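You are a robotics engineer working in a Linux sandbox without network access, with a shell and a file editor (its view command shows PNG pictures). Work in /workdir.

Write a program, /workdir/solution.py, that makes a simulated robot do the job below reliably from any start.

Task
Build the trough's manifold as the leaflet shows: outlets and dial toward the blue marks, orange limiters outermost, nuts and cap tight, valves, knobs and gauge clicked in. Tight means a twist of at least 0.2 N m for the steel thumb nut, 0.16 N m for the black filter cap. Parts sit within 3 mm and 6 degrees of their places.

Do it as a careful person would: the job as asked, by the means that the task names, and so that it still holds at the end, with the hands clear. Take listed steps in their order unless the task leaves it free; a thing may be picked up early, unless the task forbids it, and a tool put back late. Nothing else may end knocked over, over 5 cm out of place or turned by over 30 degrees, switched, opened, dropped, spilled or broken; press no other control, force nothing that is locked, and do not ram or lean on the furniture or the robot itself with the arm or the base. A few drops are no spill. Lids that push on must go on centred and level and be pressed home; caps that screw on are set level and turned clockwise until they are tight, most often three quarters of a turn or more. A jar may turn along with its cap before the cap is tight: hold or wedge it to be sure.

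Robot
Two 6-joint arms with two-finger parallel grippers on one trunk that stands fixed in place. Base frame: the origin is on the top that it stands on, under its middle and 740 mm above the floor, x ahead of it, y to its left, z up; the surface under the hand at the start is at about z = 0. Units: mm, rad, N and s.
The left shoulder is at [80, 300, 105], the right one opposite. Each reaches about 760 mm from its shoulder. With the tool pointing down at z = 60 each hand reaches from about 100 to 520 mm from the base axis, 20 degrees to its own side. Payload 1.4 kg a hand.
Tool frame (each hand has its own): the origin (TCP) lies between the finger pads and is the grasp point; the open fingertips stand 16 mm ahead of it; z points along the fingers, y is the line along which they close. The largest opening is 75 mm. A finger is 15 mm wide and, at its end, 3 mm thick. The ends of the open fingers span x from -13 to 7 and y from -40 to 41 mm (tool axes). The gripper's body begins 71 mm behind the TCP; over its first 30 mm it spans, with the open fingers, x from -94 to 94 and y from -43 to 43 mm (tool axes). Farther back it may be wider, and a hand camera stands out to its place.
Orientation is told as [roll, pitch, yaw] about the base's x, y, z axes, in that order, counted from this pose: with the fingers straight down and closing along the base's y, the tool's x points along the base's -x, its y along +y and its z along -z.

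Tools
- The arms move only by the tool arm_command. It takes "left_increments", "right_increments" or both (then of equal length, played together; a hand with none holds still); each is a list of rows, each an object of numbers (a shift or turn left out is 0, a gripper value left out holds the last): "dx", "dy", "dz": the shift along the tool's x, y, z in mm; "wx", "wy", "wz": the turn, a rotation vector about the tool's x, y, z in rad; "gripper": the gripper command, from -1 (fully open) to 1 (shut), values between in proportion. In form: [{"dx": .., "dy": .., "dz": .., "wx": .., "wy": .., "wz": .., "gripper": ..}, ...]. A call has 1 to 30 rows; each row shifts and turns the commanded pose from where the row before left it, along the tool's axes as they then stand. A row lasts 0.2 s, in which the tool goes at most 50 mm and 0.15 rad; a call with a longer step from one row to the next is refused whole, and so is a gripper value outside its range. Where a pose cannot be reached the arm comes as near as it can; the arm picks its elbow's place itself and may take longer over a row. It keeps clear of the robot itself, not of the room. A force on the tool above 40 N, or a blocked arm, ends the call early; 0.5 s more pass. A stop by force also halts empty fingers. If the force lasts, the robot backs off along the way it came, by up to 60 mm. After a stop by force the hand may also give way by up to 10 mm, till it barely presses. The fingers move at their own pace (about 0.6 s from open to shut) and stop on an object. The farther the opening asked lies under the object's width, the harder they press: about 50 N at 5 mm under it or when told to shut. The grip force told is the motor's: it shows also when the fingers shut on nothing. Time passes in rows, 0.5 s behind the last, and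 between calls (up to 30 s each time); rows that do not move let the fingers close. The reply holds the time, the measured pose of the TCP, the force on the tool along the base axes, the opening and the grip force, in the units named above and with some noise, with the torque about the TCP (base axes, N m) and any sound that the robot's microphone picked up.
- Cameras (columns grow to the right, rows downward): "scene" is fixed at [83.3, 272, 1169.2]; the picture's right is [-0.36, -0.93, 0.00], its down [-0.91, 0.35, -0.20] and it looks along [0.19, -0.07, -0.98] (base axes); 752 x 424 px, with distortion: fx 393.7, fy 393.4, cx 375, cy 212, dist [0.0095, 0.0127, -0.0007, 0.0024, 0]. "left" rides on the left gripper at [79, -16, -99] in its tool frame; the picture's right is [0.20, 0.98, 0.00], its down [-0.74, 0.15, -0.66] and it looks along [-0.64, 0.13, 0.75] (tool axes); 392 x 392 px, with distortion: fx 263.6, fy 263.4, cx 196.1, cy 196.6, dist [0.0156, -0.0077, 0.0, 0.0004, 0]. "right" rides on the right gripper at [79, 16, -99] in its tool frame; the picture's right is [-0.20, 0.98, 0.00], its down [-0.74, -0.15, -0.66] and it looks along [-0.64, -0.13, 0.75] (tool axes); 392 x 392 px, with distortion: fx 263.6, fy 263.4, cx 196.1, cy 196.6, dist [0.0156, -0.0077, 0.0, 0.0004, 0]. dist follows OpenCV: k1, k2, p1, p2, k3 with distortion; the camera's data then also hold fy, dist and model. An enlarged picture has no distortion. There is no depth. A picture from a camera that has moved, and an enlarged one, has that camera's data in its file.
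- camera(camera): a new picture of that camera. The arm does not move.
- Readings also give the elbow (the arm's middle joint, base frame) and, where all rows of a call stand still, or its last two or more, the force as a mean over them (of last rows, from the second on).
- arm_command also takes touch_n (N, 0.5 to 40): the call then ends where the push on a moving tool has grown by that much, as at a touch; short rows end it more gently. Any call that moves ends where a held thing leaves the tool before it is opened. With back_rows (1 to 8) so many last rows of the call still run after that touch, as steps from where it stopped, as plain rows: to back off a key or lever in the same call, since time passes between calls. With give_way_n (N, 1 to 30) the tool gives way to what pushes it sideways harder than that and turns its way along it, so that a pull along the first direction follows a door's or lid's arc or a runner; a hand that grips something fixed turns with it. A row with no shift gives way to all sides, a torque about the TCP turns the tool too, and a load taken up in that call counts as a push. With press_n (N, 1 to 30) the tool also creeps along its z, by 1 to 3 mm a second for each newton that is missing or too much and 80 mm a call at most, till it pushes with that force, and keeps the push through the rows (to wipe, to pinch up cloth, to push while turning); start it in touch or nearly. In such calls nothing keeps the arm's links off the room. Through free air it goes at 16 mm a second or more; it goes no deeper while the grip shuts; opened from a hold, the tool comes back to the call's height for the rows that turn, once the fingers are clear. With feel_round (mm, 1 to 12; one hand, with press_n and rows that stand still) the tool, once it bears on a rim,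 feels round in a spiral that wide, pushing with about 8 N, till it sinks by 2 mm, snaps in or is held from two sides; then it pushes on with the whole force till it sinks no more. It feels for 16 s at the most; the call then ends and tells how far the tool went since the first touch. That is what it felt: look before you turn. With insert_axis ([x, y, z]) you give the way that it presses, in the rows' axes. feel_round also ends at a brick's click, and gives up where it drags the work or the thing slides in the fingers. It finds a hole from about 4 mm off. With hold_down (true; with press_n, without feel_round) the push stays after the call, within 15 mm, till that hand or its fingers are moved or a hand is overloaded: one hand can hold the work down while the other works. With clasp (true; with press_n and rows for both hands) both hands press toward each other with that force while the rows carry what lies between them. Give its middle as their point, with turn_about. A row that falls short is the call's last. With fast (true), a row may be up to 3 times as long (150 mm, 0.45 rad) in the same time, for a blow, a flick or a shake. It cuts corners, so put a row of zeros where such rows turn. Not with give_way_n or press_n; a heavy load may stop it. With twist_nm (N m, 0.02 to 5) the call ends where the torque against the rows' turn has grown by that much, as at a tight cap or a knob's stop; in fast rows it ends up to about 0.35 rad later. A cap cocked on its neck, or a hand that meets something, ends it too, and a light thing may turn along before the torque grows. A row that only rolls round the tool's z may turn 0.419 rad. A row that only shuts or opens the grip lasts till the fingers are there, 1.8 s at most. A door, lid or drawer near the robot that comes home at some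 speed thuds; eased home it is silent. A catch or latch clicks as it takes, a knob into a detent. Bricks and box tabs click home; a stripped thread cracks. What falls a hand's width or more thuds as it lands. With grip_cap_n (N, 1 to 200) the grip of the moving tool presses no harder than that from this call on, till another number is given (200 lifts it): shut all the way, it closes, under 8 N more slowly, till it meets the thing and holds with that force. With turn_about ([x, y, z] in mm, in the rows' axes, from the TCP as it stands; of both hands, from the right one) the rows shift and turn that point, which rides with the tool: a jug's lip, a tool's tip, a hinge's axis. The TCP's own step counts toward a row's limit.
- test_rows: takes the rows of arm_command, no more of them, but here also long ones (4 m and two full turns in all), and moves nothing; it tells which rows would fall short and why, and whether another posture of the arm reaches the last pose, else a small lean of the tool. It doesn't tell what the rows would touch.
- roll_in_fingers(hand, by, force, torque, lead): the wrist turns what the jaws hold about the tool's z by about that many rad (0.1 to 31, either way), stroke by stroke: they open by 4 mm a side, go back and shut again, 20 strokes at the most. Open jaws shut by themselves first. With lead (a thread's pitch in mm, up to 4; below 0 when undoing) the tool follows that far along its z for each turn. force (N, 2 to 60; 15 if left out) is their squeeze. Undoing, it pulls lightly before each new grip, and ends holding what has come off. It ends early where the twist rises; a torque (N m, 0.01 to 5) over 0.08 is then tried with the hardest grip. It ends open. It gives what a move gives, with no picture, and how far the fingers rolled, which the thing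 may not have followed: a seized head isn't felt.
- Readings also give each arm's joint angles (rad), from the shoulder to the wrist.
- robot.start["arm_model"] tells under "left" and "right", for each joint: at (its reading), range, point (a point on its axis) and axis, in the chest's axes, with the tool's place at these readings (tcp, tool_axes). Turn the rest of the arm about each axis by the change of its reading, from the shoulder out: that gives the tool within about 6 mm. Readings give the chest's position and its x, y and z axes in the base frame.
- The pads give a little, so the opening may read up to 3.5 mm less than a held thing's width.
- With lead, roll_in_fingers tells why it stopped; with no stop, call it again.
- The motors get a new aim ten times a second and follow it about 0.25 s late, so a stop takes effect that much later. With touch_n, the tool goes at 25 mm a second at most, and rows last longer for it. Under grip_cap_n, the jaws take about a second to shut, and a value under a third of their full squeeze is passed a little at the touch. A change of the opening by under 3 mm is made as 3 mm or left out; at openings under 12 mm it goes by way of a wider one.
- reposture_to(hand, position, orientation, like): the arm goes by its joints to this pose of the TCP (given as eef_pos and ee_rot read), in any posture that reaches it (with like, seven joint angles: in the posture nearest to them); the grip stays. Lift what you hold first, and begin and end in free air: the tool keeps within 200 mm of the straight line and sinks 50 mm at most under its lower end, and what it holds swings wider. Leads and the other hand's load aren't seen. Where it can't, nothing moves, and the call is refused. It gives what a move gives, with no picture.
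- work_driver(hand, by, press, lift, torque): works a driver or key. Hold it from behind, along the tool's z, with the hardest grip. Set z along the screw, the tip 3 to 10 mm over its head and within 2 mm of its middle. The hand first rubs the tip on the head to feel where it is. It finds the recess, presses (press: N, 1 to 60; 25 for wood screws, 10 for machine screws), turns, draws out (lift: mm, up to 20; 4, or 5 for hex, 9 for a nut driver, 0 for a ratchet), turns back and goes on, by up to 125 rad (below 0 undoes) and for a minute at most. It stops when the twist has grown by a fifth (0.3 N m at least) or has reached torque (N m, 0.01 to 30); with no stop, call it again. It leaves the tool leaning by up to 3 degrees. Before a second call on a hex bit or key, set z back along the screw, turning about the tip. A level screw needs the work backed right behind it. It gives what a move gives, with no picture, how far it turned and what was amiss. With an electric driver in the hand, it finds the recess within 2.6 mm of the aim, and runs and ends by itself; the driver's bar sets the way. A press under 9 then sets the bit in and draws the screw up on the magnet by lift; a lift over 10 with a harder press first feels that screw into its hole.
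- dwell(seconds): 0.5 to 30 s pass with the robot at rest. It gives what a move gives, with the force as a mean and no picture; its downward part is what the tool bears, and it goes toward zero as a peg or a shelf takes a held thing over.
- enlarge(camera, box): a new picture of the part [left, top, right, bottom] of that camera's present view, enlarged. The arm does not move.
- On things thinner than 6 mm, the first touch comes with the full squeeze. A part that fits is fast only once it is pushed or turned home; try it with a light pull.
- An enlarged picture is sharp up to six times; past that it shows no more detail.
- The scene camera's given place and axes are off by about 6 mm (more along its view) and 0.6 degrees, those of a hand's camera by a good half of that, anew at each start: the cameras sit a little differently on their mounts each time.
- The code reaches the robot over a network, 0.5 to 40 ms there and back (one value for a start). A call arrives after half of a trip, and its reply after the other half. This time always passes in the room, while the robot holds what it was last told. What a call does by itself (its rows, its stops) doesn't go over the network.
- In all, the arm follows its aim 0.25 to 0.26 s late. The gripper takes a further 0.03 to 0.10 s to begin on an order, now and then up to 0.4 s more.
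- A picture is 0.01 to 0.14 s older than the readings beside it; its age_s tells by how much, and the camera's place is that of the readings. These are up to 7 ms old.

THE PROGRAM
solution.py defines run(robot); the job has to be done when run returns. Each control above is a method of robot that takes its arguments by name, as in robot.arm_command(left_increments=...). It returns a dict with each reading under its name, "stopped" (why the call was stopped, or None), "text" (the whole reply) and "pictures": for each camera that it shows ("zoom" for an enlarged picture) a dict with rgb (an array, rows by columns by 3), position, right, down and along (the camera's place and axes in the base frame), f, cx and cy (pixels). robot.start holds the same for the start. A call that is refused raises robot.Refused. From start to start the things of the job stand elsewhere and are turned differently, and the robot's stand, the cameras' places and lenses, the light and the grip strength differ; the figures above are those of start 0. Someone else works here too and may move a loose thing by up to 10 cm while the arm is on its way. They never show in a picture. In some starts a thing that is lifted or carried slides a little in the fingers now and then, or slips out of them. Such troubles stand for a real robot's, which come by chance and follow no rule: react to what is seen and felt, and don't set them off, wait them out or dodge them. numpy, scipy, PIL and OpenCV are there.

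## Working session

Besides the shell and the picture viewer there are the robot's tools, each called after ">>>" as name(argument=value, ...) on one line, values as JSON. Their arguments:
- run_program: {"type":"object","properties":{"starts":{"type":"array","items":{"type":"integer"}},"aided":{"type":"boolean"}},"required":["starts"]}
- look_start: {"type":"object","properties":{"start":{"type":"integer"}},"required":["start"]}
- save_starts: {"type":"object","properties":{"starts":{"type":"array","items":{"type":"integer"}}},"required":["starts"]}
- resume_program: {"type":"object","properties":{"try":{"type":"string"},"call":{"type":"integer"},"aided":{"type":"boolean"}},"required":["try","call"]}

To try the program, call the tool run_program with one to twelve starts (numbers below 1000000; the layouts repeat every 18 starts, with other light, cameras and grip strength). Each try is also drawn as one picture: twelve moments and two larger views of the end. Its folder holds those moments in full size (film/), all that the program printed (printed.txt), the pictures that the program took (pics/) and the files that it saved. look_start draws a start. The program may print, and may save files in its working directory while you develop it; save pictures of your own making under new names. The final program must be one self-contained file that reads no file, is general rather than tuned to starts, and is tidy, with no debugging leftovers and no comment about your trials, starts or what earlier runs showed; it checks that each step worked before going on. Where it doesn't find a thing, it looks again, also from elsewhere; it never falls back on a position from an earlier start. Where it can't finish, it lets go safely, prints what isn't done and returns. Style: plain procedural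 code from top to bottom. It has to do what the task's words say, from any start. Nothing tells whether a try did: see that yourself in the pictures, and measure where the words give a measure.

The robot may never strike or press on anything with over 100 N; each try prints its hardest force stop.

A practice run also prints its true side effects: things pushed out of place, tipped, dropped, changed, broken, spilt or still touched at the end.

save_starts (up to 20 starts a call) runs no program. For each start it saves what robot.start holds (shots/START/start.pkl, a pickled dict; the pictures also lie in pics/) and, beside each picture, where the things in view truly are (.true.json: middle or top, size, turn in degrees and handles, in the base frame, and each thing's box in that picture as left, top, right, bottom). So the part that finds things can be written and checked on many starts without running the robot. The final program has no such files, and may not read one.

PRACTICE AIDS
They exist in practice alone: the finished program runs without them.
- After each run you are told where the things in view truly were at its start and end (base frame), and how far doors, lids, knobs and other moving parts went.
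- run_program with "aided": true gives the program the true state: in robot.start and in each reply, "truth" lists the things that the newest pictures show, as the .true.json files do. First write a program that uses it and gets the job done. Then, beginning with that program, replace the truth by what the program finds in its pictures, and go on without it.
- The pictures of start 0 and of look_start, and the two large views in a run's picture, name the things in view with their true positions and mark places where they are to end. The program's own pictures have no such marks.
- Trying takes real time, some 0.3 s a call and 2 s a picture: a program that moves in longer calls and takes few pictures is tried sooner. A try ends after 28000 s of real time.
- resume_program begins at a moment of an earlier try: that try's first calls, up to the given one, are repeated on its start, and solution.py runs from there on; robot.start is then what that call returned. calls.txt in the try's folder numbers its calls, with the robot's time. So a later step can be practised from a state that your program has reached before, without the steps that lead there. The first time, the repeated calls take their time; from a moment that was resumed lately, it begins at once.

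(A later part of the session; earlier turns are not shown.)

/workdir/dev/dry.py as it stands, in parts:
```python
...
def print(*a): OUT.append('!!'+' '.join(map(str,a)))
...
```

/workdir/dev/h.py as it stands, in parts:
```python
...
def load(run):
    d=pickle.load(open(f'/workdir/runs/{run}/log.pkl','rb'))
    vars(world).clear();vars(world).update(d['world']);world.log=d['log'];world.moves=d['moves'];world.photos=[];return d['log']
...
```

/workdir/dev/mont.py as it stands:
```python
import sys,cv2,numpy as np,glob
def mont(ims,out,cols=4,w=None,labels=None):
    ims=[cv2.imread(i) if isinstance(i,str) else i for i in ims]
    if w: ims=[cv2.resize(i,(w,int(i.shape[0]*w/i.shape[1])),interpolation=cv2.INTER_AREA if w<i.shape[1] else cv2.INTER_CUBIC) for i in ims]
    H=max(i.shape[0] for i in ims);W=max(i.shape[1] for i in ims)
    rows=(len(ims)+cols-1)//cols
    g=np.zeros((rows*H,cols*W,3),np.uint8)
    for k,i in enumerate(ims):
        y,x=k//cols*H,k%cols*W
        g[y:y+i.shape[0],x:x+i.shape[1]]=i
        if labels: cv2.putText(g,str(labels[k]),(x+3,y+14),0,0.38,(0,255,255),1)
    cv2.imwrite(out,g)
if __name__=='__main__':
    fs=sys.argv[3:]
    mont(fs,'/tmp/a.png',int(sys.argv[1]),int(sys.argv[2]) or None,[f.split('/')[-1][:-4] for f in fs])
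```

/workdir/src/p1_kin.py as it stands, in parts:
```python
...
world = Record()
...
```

```bash
cd /workdir; python dev/tr.py 033_start30 0 3 | cut -c1-3500; cat > /tmp/t8.py <<'E'
exec(open('/workdir/dev/h.py').read())
load('033_start30')
for m in world.moves[-32:-17]:
    print(m['t'],np.array(m['left_eef_pos']),m['reads'][0],np.array(m['left_joint angles']),m['aims'][0])
E
python /tmp/t8.py
```

```text
== 00pipe 491.8 pipe left 3.0 [407.5 219.2 0.] 0 0 0 0 491.8; #427see pipe [-0.4 -1.6 -0.] 0.75 0.81 121; ~ down [1.2 -0.6 1.8]; g24.9 h h #430s[-2.4,0.5,2.0]0.9,59 ~ h s ~ entry [5.1 7.7]; depth [23.4 25.]; #433s[0.2,2.4,-0.9]0.82,46 #434lug [-0.3 1.4 0.6] 0.75 35; #435s[0.9,1.2,-1.2]0.83,34 #436lug [-0.8 0.7 0.8] 0.78 86; 
== 01nut 535.3 #592found nut [52.2 513.6 7.4] 77 [(90, 12), (90, 4), (90, 4), (77, 8)]; nut left 3.0 [333.1 578.7 7.3] 77 0 42 35 857.4; #594see nut [-0.6 0.2 0.5] 0.73 0.86 98; ~ down [0.4 -1. 0.9]; g23.8 #595h[1.3,-0.6,-0.4]4,0.73 #596h[1.5,1.0,0.8]51,0.68 s ~ #598h[-1.2,0.0,-1.1]50,0.65 s entry [5.4]; depth [11.4]; screw nut left 24; s #601see nut [0.1 0.3 -1.5] 0.75 0.82 134; stands [-0.1 0.1 -0.9] 10.6 0.3 -0.1; ~ down [0.3 1.1 1.]; idle [1.3 0.5 -0.4]; g23.8 idle [1.2 1. 0.9]; g23.5 idle [1.4 1.5 -0.2]; g23.8 idle [-0.2 1.3 0.8]; g23.5 ~ idle [1.8 -0.1 0.1]; g23.5 idle [0.2 0.8 -0.4]; g23.8 idle [0.9 0.4 0.9]; g23.5 idle [1.2 0.4 0.5]; g23.8 idle [0.3 0.4 -0.2]; g23.5 ~ idle [0.8 0.5 -0.2]; g23.5 idle [0. 0.6 -1.5]; g23.8 idle [2. 0.5 0.3]; g23.5 idle [0.7 0.8 -0.1]; g23.8 idle [0.2 0.5 0.2]; g23.5 T47/51 T39/48 s #603see nut [0.3 1.4 -0.8] 0.82 0.86 139; stands [-0.2 1.3 0.3] 4.9 0.2 0.0; 
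== 02nut 1104.8 nut left 2.2 [52.2 513.6 7.4] 77 0 24 55 1104.8; #604see nut [-1. 0.9 0.6] 0.73 0.41 121; ~ down [0.5 -1.5 1.1]; g23.5 #605h[0.4,-1.4,-0.6]4,0.7 #606h[-1.3,-0.3,1.3]5,0.72 #607s[0.3,-0.2,1.8]0.78,57 ~ h s ~ entry [4.7]; depth [11.2]; screw nut left 27; #610s[-0.0,3.2,1.7]0.85,109 #611see nut [0.7 -1.2 -2.5] 0.79 0.83 138; stands [0.1 -0.4 -0.1] 11.4 0.5 -0.4; ~ down [0.2 -0.3 -0.1]; ~ idle [1.1 -2.3 1.4]; g23.8 ~ idle [0.6 -1.3 1.4]; g23.8 idle [0.3 -1.7 -0.]; g23.8 ~ idle [0.4 -1.4 1.1]; g23.8 ~ idle [0.3 -1.2 1.3]; g23.8 idle [-0.4 -1.2 1.8]; g23.5 ~ idle [1.3 -0.8 0.2]; g23.5 idle [1.1 -1.1 0.4]; g23.5 idle [0.9 -0.4 1.8]; g23.8 idle [0.6 -0.6 0.5]; g23.8 ~ idle [0.9 -1.2 1.5]; g23.8 idle [-0.1 0.2 1.8]; g23.8 T12/22 idle [1.4 0.6 0.7]; g23.8 T14/35 halted stopped in row 6 (left hand): the held thing left the tool; the commanded pose is now the measured one [] [-0.95, 0.43, 1.55, 1.02, 0.04, 0.3]; idle [-0.5 -0.3 0.4]; g23.2 T24/33 T42/52 #612s[-0.5,2.7,2.1]0.91,114 #613see nut [0.7 -1.5 -1.7] 0.83 0.82 127; stands [0.1 -0.4 1.2] 6.2 1.1 -0.3; 
== 03filter 1388.8 filter left 3.0 [417.4 446.3 0.] 0 0 0 0 1388.8; #614see filter [-1.3 -0.1 -0.] 0.89 0.78 107; ~ down [0.7 0.6 -0.3]; g18.0 h h #617s[-1.7,2.3,1.4]0.74,145 ~ h s entry [6.4]; depth [18.3]; #620s[-1.6,1.8,0.7]0.66,102 #621see filter [-0.8 0.8 0.4] 0.81 0.76 82; stands [-0.4 0.9 -0.6] 25.4 0.1 0.0;
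1388.8 [279.1  20.8  97.8] [-0.93  0.42  1.41  1.24  0.02  0.29] [ 0.93  0.42  0.    1.41  1.24  1.55 -0.29] [-0.93  0.4   1.4   1.25  0.02  0.3 ]
1391.7 [416.4 449.8  92.2] [ 0.35  0.55  1.25  1.27 -0.02  0.34] [-0.35  0.55  0.    1.24  1.27  1.59 -0.34] [ 0.36  0.56  1.24  1.28 -0.01  0.35]
1392.7 [416.3 451.5  92.5] [ 0.36  0.55  1.24  1.27 -0.02  0.34] [-0.36  0.55  0.    1.24  1.27  1.59 -0.34] [ 0.36  0.56  1.24  1.28 -0.01  0.35]
1394.2 [417.1 451.1  53.4] [ 0.35  0.55  1.39  1.11 -0.02  0.34] [-0.35  0.55  0.    1.4   1.11  1.59 -0.34] [ 0.36  0.55  1.4   1.1  -0.01  0.35]
1396.9 [414.7 453.2  49. ] [ 0.36  0.56  1.41  1.1  -0.01  0.35] [-0.36  0.56  0.    1.41  1.1   1.58 -0.35] [ 0.36  0.55  1.4   1.1  -0.01  0.35]
1398.0 [414.1 453.   44.7] [ 0.36  0.57  1.41  1.1  -0.01  0.35] [-0.36  0.56  0.    1.41  1.1   1.58 -0.35] [ 0.36  0.59  1.41  1.1  -0.01  0.35]
1398.8 [414.2 453.1  44.8] [ 0.36  0.57  1.41  1.1  -0.01  0.35] [-0.36  0.56  0.    1.41  1.1   1.58 -0.35] [ 0.36  0.59  1.41  1.1  -0.01  0.35]
1399.5 [413.8 453.5  43.3] [ 0.36  0.57  1.41  1.1  -0.01  0.35] [-0.36  0.57  0.    1.41  1.1   1.58 -0.35] [ 0.36  0.59  1.41  1.1  -0.01  0.35]
1401.4 [413.2 453.4  40.4] [ 0.36  0.58  1.41  1.1  -0.01  0.35] [-0.36  0.58  0.    1.41  1.1   1.58 -0.35] [ 0.36  0.59  1.41  1.1  -0.01  0.35]
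1402.7 [413.5 452.3  82.2] [ 0.36  0.56  1.27  1.26 -0.01  0.35] [-0.36  0.56  0.    1.27  1.25  1.58 -0.35] [ 0.36  0.55  1.26  1.27 -0.01  0.35]
1403.7 [413.7 452.7  82.1] [ 0.36  0.56  1.27  1.25 -0.01  0.35] [-0.36  0.56  0.    1.27  1.25  1.58 -0.35] [ 0.36  0.55  1.26  1.27 -0.01  0.35]
1405.4 [290.2 329.  148.9] [ 0.1  -0.04  1.76  1.36 -0.02  0.09] [-0.1  -0.04  0.    1.76  1.36  1.59 -0.08] [ 0.09 -0.05  1.76  1.38 -0.03  0.08]
1406.4 [289.3 329.  148.4] [ 0.1  -0.04  1.76  1.36 -0.02  0.09] [-0.1  -0.04  0.    1.76  1.36  1.59 -0.09] [ 0.09 -0.05  1.76  1.38 -0.03  0.08]
1407.8 [285.1 330.5 115.4] [ 0.1  -0.08  1.93  1.21 -0.02  0.09] [-0.1  -0.08  0.    1.93  1.21  1.59 -0.09] [ 0.11 -0.09  1.94  1.2  -0.02  0.1 ]
1410.5 [283.7 332.2 115.1] [ 0.11 -0.1   1.94  1.2  -0.02  0.1 ] [-0.11 -0.1   0.    1.94  1.2   1.59 -0.1 ] [ 0.11 -0.09  1.94  1.2  -0.02  0.1 ]
```

```bash
cd /workdir; ls; wc -l src/*.py dev/*.py; cat src/p1_kin.py src/p2_move.py
```

```text
ck
dev
pics
runs
shots
solution.py
src
start0
   157 src/p1_kin.py
   297 src/p2_move.py
   330 src/p3_see.py
    58 src/p4_parts.py
    97 src/p5_setup.py
   395 src/p6_survey.py
   161 src/p7_plan.py
   285 src/p8_handle.py
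   366 src/p9_job.py
    50 dev/base.py
    73 dev/cal1.py
    26 dev/cal2.py
    34 dev/cal3.py
    46 dev/cal4.py
     7 dev/cks.py
    74 dev/dbg.py
    62 dev/dry.py
    26 dev/e1.py
    25 dev/e2.py
    17 dev/e3.py
     7 dev/e4.py
    29 dev/e5.py
    20 dev/e6.py
     6 dev/ed.py
    64 dev/h.py
    33 dev/kin.py
    20 dev/lint.py
    15 dev/mont.py
    18 dev/ortho.py
    24 dev/parfit.py
     1 dev/s0.py
    31 dev/shapefit.py
    16 dev/sv.py
    20 dev/tr.py
    41 dev/vis.py
    15 dev/x.py
  2946 total
"""Builds the trough's manifold with two arms and their hand cameras.

Units are mm, rad and N. A pose is a place p and a matrix R whose columns are its axes.
"""
from types import SimpleNamespace as Record

import cv2
import numpy as np
from scipy.optimize import least_squares
from scipy.spatial.transform import Rotation

X, Y, Z = np.eye(3)
DOWN = np.diag([-1.0, 1.0, -1.0])
world = Record()


class Trouble(Exception):
    """A step did not work."""


# ---------------------------------------------------------------- geometry

def unit(v):
    return v / np.maximum(np.linalg.norm(v, axis=-1, keepdims=True), 1e-9)


def length(v):
    return np.linalg.norm(v, axis=-1)


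def rot(axis, angle):
    """Turns about base axis 0, 1 or 2, for one angle or many."""
    angle = np.asarray(angle, float)
    R = np.zeros(angle.shape + (3, 3))
    i, j = (axis + 1) % 3, (axis + 2) % 3
    R[..., axis, axis] = 1
    R[..., i, i] = R[..., j, j] = np.cos(angle)
    R[..., j, i] = np.sin(angle)
    R[..., i, j] = -np.sin(angle)
    return R


def turn(vector):
    return Rotation.from_rotvec(vector).as_matrix()


def turn_vector(R):
    return Rotation.from_matrix(R).as_rotvec()


def apply(R, v):
    return (R @ np.asarray(v, float)[..., None])[..., 0]


def wrap(angle):
    return (angle + np.pi) % (2 * np.pi) - np.pi


def heading(v):
    return np.arctan2(v[..., 1], v[..., 0])


# ---------------------------------------------------------------- kinematics

# Joints: base, shoulder, elbow, wrist pitch, wrist yaw, roll.
LOW = np.array([-2.55, -1.3, 0.38, -1.51, -1.5, -2.03])
HIGH = np.array([2.55, 2.02, 3.02, 1.51, 1.5, 2.03])
SHOULDER, UPPER, FORE, WRIST = [20, 0, 105], [0, 0, 264], [-60, 0, 245], [0, 0, 74]
TOOL = np.array([44, 0, 166.3])
MASS = np.array([1.4, 1.0, 0.7, 0.8])
CARRIED_BY = np.array([[1, 1, 1, 1], [1, 1, 1, 1], [0, 1, 1, 1],
                       [0, 0, 1, 1], [0, 0, 0, 1], [0, 0, 0, 1]])

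# An arm's errors: 6 joint offsets, 6 sags per N m, the camera's shift and turn on its mount,
# the tilt of its foot, and how far its tool begins from where it is read.
ERROR_MEAN = np.r_[0, 0.004, -0.002, 0, 0, 0, 0, 0.0009, 0.0018, 0.005, 0.008, 0, np.zeros(6), 0, -0.017, 0, 0, 0]
ERROR_SPREAD = np.r_[0.011, 0.006, 0.008, 0.042, 0.035, 0.045, 1e-6, 0.0003, 0.001, 0.003, 0.004, 0.003,
                     3.5, 3.5, 3.5, 0.004, 0.004, 0.004, 0.003, 0.006, 1, 1, 1]


def chain(arm, q):
    """The joints' places and axes and the tool's pose, for one set of angles or many."""
    q = np.asarray(q, float)
    base = arm.tilt @ rot(2, q[..., 0])
    upper = base @ rot(1, q[..., 1])
    fore = upper @ rot(1, q[..., 2])
    wrist = fore @ rot(1, q[..., 3])
    R = wrist @ rot(0, q[..., 4]) @ rot(2, q[..., 5])
    shoulder = arm.base + base @ SHOULDER
    elbow = shoulder + upper @ UPPER
    pitch = elbow + fore @ FORE
    yaw = pitch + wrist @ WRIST
    places = np.stack([arm.base + 0 * yaw, shoulder, elbow, pitch, yaw, yaw], -2)
    across = base[..., 1]
    axes = np.stack([base[..., 2], across, across, across, wrist[..., 0], R[..., 2]], -2)
    return places, axes, yaw + R @ TOOL, R


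def tool_pose(arm, q):
    return chain(arm, q)[2:]


def solve(arm, p, R):
    """The joint angles for a tool pose (or many); not a number where it is out of reach."""
    w = (p - R @ TOOL - arm.base) @ arm.tilt
    base = heading(w)
    local = rot(2, -base) @ arm.tilt.T @ R
    slope = np.arctan2(local[..., 0, 2], local[..., 2, 2]) % (2 * np.pi)
    r = length(w[..., :2]) - SHOULDER[0] - WRIST[2] * np.sin(slope)
    z = w[..., 2] - SHOULDER[2] - WRIST[2] * np.cos(slope)
    a, b = UPPER[2], length(FORE)
    with np.errstate(invalid="ignore"):
        bend = np.arccos((r * r + z * z - a * a - b * b) / (2 * a * b))
    shoulder = np.arctan2(r, z) - np.arctan2(b * np.sin(bend), a + b * np.cos(bend))
    elbow = bend - np.arctan2(FORE[0], FORE[2])
    return np.stack([base, shoulder, elbow, slope - shoulder - elbow,
                     -np.arcsin(np.clip(local[..., 1, 2], -1, 1)),
                     np.arctan2(local[..., 1, 0], local[..., 1, 1])], -1)


def weight_torques(arm, q):
    places, axes, p, R = chain(arm.told, q)
    middles = np.stack([places[..., 1:3, :].mean(-2), places[..., 2:4, :].mean(-2),
                        places[..., 4, :], p + R @ [-40, 0, -110]], -2)
    levers = middles[..., None, :, :] - places[..., :, None, :]
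    moments = (levers * (CARRIED_BY * MASS)[..., None]).sum(-2)
    return (np.cross(moments, -0.00981 * Z) * axes).sum(-1)


def true_angles(arm, q, errors=None):
    """Where the joints truly stand when the motors read q."""
    errors = arm.errors if errors is None else errors
    return q + errors[:6] + errors[6:12] * weight_torques(arm, q)


def footing(arm, errors):
    """Where the foot of an arm with these errors truly stands, and how it is tilted."""
    tilted = Record(base=arm.told.base, tilt=turn([*errors[18:20], 0]))
    astray = tool_pose(tilted, true_angles(arm, arm.first, errors))[0] - tool_pose(arm.told, arm.first)[0]
    return Record(base=tilted.base - astray + errors[20:], tilt=tilted.tilt)


def set_errors(arm, errors):
    arm.errors = errors
    vars(arm).update(vars(footing(arm, errors)))


def motor_angles(arm, q):
    """What the motors have to read for the joints to stand truly at q."""
    guess = q - (true_angles(arm, q) - q)
    return guess - (true_angles(arm, guess) - q)


def joint_margin(arm, q):
    """How far the nearest joint is from its stop; below 0 where it can't be reached."""
    q = motor_angles(arm, q)
    return np.nan_to_num(np.minimum(q - LOW, HIGH - q).min(-1), nan=-1)


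# ---------------------------------------------------------------- what the arms must not hit

# Balls that fill a finger: x, z, radius, and the gap they should keep.
FINGER_BALLS = np.array([
    [5.5, 14.5, 1.5, 0], [0, 14.5, 1.5, 0], [-6.5, 14.5, 1.5, 0],
    [4.5, 6, 2.5, 0], [-4, 6, 2.5, 0], [-13, 6, 2.5, 1], [4, -2, 3, 0], [-8, -2, 3, 0], [-19, -2, 3, 1],
    [3, -10, 4, 0], [-11, -10, 4, 0], [-25, -10, 4, 2], [1, -22, 6, 1], [-16, -22, 6, 1], [-33, -22, 6, 2],
    [-1, -36, 8, 2], [-22, -36, 8, 2], [-44, -36, 8, 3], [-3, -52, 10, 3], [-30, -52, 10, 3],
    [-58, -52, 10, 3], [-4, -66, 11, 3], [-74, -60, 10, 3], [-89, -64, 10, 3]])
# Balls round the gripper's body and its camera: x, y toward the camera's side, z, radius.
BODY_BALLS = np.array([
    [-22, 22, -84, 30], [-22, -22, -84, 30], [-68, 22, -84, 30], [-68, -22, -84, 30],
    [-44, 0, -120, 42], [-44, 0, -165, 48], [79, 16, -99, 26], [48, 13, -112, 16], [18, 10, -124, 16]])
PARKED = np.array([0, -0.75, 1.75, 1.4, 0, 0])
LEAFLET_FOOT, LEAFLET_LEAN, LEAFLET_HALF = 210, 0.7, 210


def hand_balls(arm, width, load):
    """Middles (in the tool's axes) and radii of the hand and of what it carries."""
    x, z, radius, gap = FINGER_BALLS.T
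    fingers = [np.stack([x, side * (width / 2 + radius), z, radius + gap], 1) for side in (1, -1)]
    balls = np.vstack(fingers + [BODY_BALLS * [1, -arm.side, 1, 1]] + ([] if load is None else [load]))
    return balls[:, :3], balls[:, 3]


def arm_balls(arm, q, width, load=None):
    """Middles and radii of the hand, its load, the forearm and the upper arm."""
    places, _, p, R = chain(arm, q)
    middles, radii = hand_balls(arm, width, load)
    hand = p[..., None, :] + middles @ np.swapaxes(R, -1, -2)
    weights = np.array([[0, 0, 1], [0, .25, .75], [0, .5, .5], [0, .75, .25], [0, 1, 0],
                        [.2, .8, 0], [.4, .6, 0], [.6, .4, 0], [.8, .2, 0], [1, 0, 0]])
    return np.concatenate([hand, weights @ places[..., 1:4, :]], -2), np.r_[radii, [50] * 5, [42] * 5]


def block(a, b, radius, top):
    """An obstacle: all that lies within radius of the stretch a-b, up to a height."""
    return np.r_[a[:2], b[:2], radius, top]


def block_gaps(points, blocks):
    """The distance of each point to the nearest block, or 99 if that is less."""
    flat = points.reshape(-1, 3)
    gap = np.full(len(flat), 99.0)
    x, y, z = np.ascontiguousarray(flat.T)
    for ax, ay, bx, by, radius, top in blocks:
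        dx, dy = bx - ax, by - ay
        near = np.flatnonzero((z < top + 80) & (abs(x - ax - dx / 2) < abs(dx) / 2 + radius + 80)
                              & (abs(y - ay - dy / 2) < abs(dy) / 2 + radius + 80))
        u, v = x[near] - ax, y[near] - ay
        along = np.clip((u * dx + v * dy) / (dx * dx + dy * dy + 1e-9), 0, 1)
        beside, above = np.hypot(u - along * dx, v - along * dy) - radius, z[near] - top
        outside = np.hypot(np.maximum(beside, 0), np.maximum(above, 0))
        gap[near] = np.minimum(gap[near], outside + np.minimum(np.maximum(beside, above), 0))
    return gap.reshape(points.shape[:-1])


def room_gaps(points):
    """The distance of each point to the bench top, the walls and the leaflet."""
    gap = points[..., 2]
    if world.bench is None:
        return gap
    x, y, z = np.moveaxis((points - world.bench.p) @ world.bench.R, -1, 0)
    before = (LEAFLET_FOOT - 6 + LEAFLET_LEAN * z - x) / np.hypot(1, LEAFLET_LEAN)
    leaflet = np.maximum(np.maximum(before, abs(y - world.leaflet_y) - LEAFLET_HALF - 5), z - 280)
    return np.minimum(np.minimum(gap, leaflet), np.minimum(570 - y, 400 - x))


def clearance(arm, q, width, load=None, skip=()):
    """The least gap between the arm and anything else, the other arm being parked."""
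    middles, radii = arm_balls(arm, q, width, load)
    gaps = np.minimum(room_gaps(middles), block_gaps(middles, obstacles(skip))) - radii
    coarse = np.r_[1, 15, 23, 25, 39, 47:len(radii)]
    hand = coarse[:-10]
    own = length(middles[..., hand, None, :] - middles[..., None, -5:, :]) - radii[hand, None] - radii[-5:] - 8
    other_middles, other_radii = (balls[len(FINGER_BALLS) * 2 - 1:] for balls in arm_balls(arm.other, PARKED, 75))
    other = length(middles[..., coarse, None, :] - other_middles) - radii[coarse, None] - other_radii - 25
    refused = [150 * (abs(q - posture).max(-1) - 0.2) for posture in arm.refused]
    return np.min([gaps[..., :-3].min(-1), own.min((-1, -2)), other.min((-1, -2))] + refused, 0)


def room_for(arm, p, R, width, load=None, skip=()):
    """Joint angles and clearance for many tool poses; the clearance is -99 where out of reach."""
    q = solve(arm, p, R)
    gap = np.full(len(q), -99.0)
    reached = joint_margin(arm, q) > 0
    if reached.any():
        gap[reached] = clearance(arm, q[reached], width, load, skip)
    return q, gap


# ---------------------------------------------------------------- moving

STICTION = np.array([0.007, 0.016, 0.015, 0.012, 0.009, 0.008])
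STIFFNESS = np.array([80, 80, 80, 10, 10, 10]) * 1000.0
SHOULDER_JOINT = np.eye(6)[1]


def take_readings(reply):
    """Keeps what a reply tells of both arms."""
    for arm in world.arms:
        R = Rotation.from_euler("xyz", reply[arm.name + "_ee_rot"]).as_matrix() @ DOWN
        arm.read = solve(arm.told, np.array(reply[arm.name + "_eef_pos"]), R)
        arm.width, arm.squeeze = reply[arm.name + "_grip_width"], reply[arm.name + "_grip_force"]
        locate(arm)
    world.reply = reply
    world.heard += reply["text"]


def locate(arm):
    """Works out where the hand truly is."""
    arm.q = true_angles(arm, arm.read)
    arm.p, arm.R = tool_pose(arm, arm.q)


def rows_between(arm, a, b, stride):
    """Rows that take the command from the motor angles a to b."""
    (pa, pb), (Ra, Rb) = tool_pose(arm, [a, b])
    count = max(length(pb - pa) / stride, length(turn_vector(Ra.T @ Rb)) / 0.14, abs(b - a).max() / 0.2)
    for count in range(int(count) + 1, 999):
        p, R = tool_pose(arm, np.linspace(a, b, count + 1))
        back = np.swapaxes(R[:-1], 1, 2)
        shifts, turns = apply(back, np.diff(p, axis=0)), turn_vector(back @ R[1:])
        if length(shifts).max() < 49 and length(turns).max() < 0.148:
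            return [dict(zip(("dx", "dy", "dz", "wx", "wy", "wz"), map(float, row)))
                    for row in np.hstack([shifts, turns])]


def command(arm, rows, **options):
    """Plays rows and tells whether they ran to their end; if not, the arm goes on from where it stands."""
    take_readings(world.robot.arm_command(**{arm.name + "_increments": rows}, **options))
    if "robot's body" in world.reply["text"]:
        arm.refused.append(arm.q)
    if world.reply["stopped"] or "out of reach" in world.reply["text"]:
        trace("  halted", world.reply["stopped"], [l for l in world.reply["text"].split("\n") if "reach" in l], arm.read.round(2).tolist())
        arm.aim = arm.read.copy()
        return False
    return True


def send(arm, aims, stride=45, opening=None):
    """Leads the motors through the given angles."""
    rows = []
    for aim in aims:
        rows += rows_between(arm, arm.aim, aim, stride)
        arm.aim = np.array(aim)
    if opening is not None:
        rows[0]["gripper"] = float(1 - opening / 37.5)
    calls = -(-len(rows) // 30)
    for i in range(calls):
        some = rows[i * len(rows) // calls:(i + 1) * len(rows) // calls]
        if not command(arm, some):
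            raise Trouble(world.reply["stopped"] or "the %s arm fell short" % arm.name)


def set_opening(arm, opening, squeeze=200):
    """Moves the fingers alone."""
    command(arm, [{"gripper": float(1 - opening / 37.5)}], grip_cap_n=squeeze)


def rest(seconds):
    take_readings(world.robot.dwell(seconds=seconds))


def aim_for(arm, q, push=0.0):
    """The command that holds the joints truly at q, bearing the load and pushing down with a force."""
    places, axes, p, _ = chain(arm, q)
    push = push - (WEIGHTS[arm.held.part.kind] if arm.held else 0)
    return motor_angles(arm, q) + (np.cross(p[..., None, :] - places, -push * Z) * axes).sum(-1) / STIFFNESS


def line_to(arm, p, R=None, step=12):
    """True joint angles along the straight way from the tool's pose to another."""
    vector = np.zeros(3) if R is None else turn_vector(arm.R.T @ R)
    share = np.linspace(0, 1, int(max(length(p - arm.p) / step, length(vector) / 0.13)) + 2)[1:, None]
    return solve(arm, arm.p + share * (p - arm.p), arm.R @ turn(share * vector))


def glide(arm, path, push=0.0, **options):
    """Goes along true joint angles as far as they can be reached, making up for the joints' friction."""
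    path = path[:np.cumprod(joint_margin(arm, path) > -0.02).sum()]
    if len(path):
        steps = np.diff(np.vstack([arm.q, path]), axis=0)
        send(arm, aim_for(arm, path, push) + 0.8 * STICTION * np.tanh(steps / 0.003), **options)


def way_is_clear(arm, stations, width, load, margin):
    """Whether the joints can run from station to station with a margin; near the ends it may be smaller."""
    q = np.vstack([np.linspace(a, b, int(abs(b - a).max() / 0.05) + 2)
                   for a, b in zip(stations, stations[1:])])
    if joint_margin(arm, q).min() < -0.03:
        return False
    gap = clearance(arm, q, width, load)
    run = np.r_[0, np.cumsum(length(np.diff(tool_pose(arm, q)[0], axis=0)))]
    needed = np.minimum(gap[0] + run * margin / 150, gap[-1] + (run[-1] - run) * margin / 150) - 3
    return bool((gap > np.minimum(needed, margin)).all())


def travel(arm, goal, opening=None):
    """Takes the arm through free air to the true joint angles goal."""
    if joint_margin(arm, goal) < -0.03:
        raise Trouble("a pose is out of reach")
    if goal is not PARKED and world.bench is not None:
        park(arm.other)
    start, load = arm.q, load_balls(arm)
    width = max(arm.width, opening or 0)

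    def raised(q, lift):
        return q - SHOULDER_JOINT * lift / max(length(tool_pose(arm, q)[0][:2] - arm.base[:2]), 200)

    def drawn_in(q):
        return np.r_[q[0], PARKED[1:4], q[4:] * [0.3, 1]]

    ways = [[start, goal]]
    ways += [[start, raised(start, a), raised(goal, b), goal]
             for a, b in ((30, 30), (70, 30), (30, 70), (80, 80), (130, 130), (190, 190))]
    ways += [[start, raised(start, a), drawn_in(start), drawn_in(goal), raised(goal, b), goal]
             for a in (70, 0) for b in (70, 0)]
    for _ in range(60):
        middle = np.clip((start + goal) / 2 + world.random.normal(0, 0.45, 6), LOW + 0.1, HIGH - 0.1)
        lifts = world.random.uniform(0, 110, 2)
        ways.append([start, raised(start, lifts[0]), middle, raised(goal, lifts[1]), goal])
    for margin in (22, 12, 5):
        for way in ways:
            if way_is_clear(arm, way, width, load, margin):
                return send(arm, aim_for(arm, np.array(way[1:])), opening=opening)
    raise Trouble("no free way for the %s arm" % arm.name)


def park(arm):
    """Draws the arm in, high over its own base."""
    if abs(arm.q - PARKED).max() > 0.2:
        travel(arm, PARKED)


def settle(arm, q):
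    """Goes to the true angles q with a dying shake that frees the joints from their friction.

    Where they then come to rest also tells where the command really is.
    """
    aim = aim_for(arm, q)
    swings = np.linspace(1.7, 0.3, 10) * (-1.0) ** np.arange(10)
    send(arm, [aim], stride=14)
    send(arm, [aim + s * STICTION * [1, 1, -1, 1, 1, 1] for s in swings] + [aim])
    arm.aim = aim + 0.7 * (arm.q - q)
    trace("  settled", arm.p - tool_pose(arm, q)[0], ((arm.q - q) * 1000).round())


def reach_of(arm, q):
    """How far the tool goes down for one rad of the shoulder."""
    places, axes, p, _ = chain(arm, q)
    return -np.cross(axes[..., 1, :], p - places[..., 1, :])[..., 2]


def over(arm, q, height):
    """The angles so much higher up: straight up where the arm can, else by the shoulder alone."""
    p, R = tool_pose(arm, q)
    straight = solve(arm, p + height * Z, R)
    swung = q - SHOULDER_JOINT * (height / np.maximum(reach_of(arm, q), 60))[..., None]
    return np.where((joint_margin(arm, straight) > 0.02)[..., None] & (straight[..., 2:3] > 0.6), straight, swung)


def poise(arm, p, R, height, within):
    """Comes to rest so high over a pose that the shoulder alone can take the hand down to it."""
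    q = solve(arm, p, R)
    if joint_margin(arm, q) < -0.01:
        raise Trouble("a pose is out of reach")
    for attempt in range(4):
        lowered = tool_pose(arm, arm.q + SHOULDER_JOINT * (arm.p[2] - p[2]) / reach_of(arm, q))
        miss = length((lowered[0] - p)[:2]) + 100 * abs(turn_vector(lowered[1] @ R.T)[2])
        if miss < within * (1 + attempt / 4) and abs(arm.p[2] - p[2] - height) < 4:
            return
        settle(arm, q - SHOULDER_JOINT * height / reach_of(arm, q))


def sink(arm, height, tries=3):
    """Lowers the tool to a height by the shoulder alone. Returns how far above it the tool ends."""
    for attempt in range(tries):
        left = arm.p[2] - height
        if left > 0.7:
            aim = arm.aim + SHOULDER_JOINT * left / reach_of(arm, arm.q)
            aim[1] += 0 if attempt else aim_for(arm, arm.q)[1] - arm.aim[1] + 0.8 * STICTION[1]
            send(arm, [aim], stride=5)
    return arm.p[2] - height


def rise(arm, height):
    way = over(arm, arm.q, height) - arm.q
    glide(arm, arm.q + way * [[0.1], [0.4], [1]], stride=20)


def push_down(arm, q, force):
    """Presses down, or pulls up, with a force on what the hand touches at the true angles q."""
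    aim = aim_for(arm, q, force)
    send(arm, [aim + 0.8 * STICTION * np.tanh((aim - aim_for(arm, q)) / STICTION)], stride=10)
```

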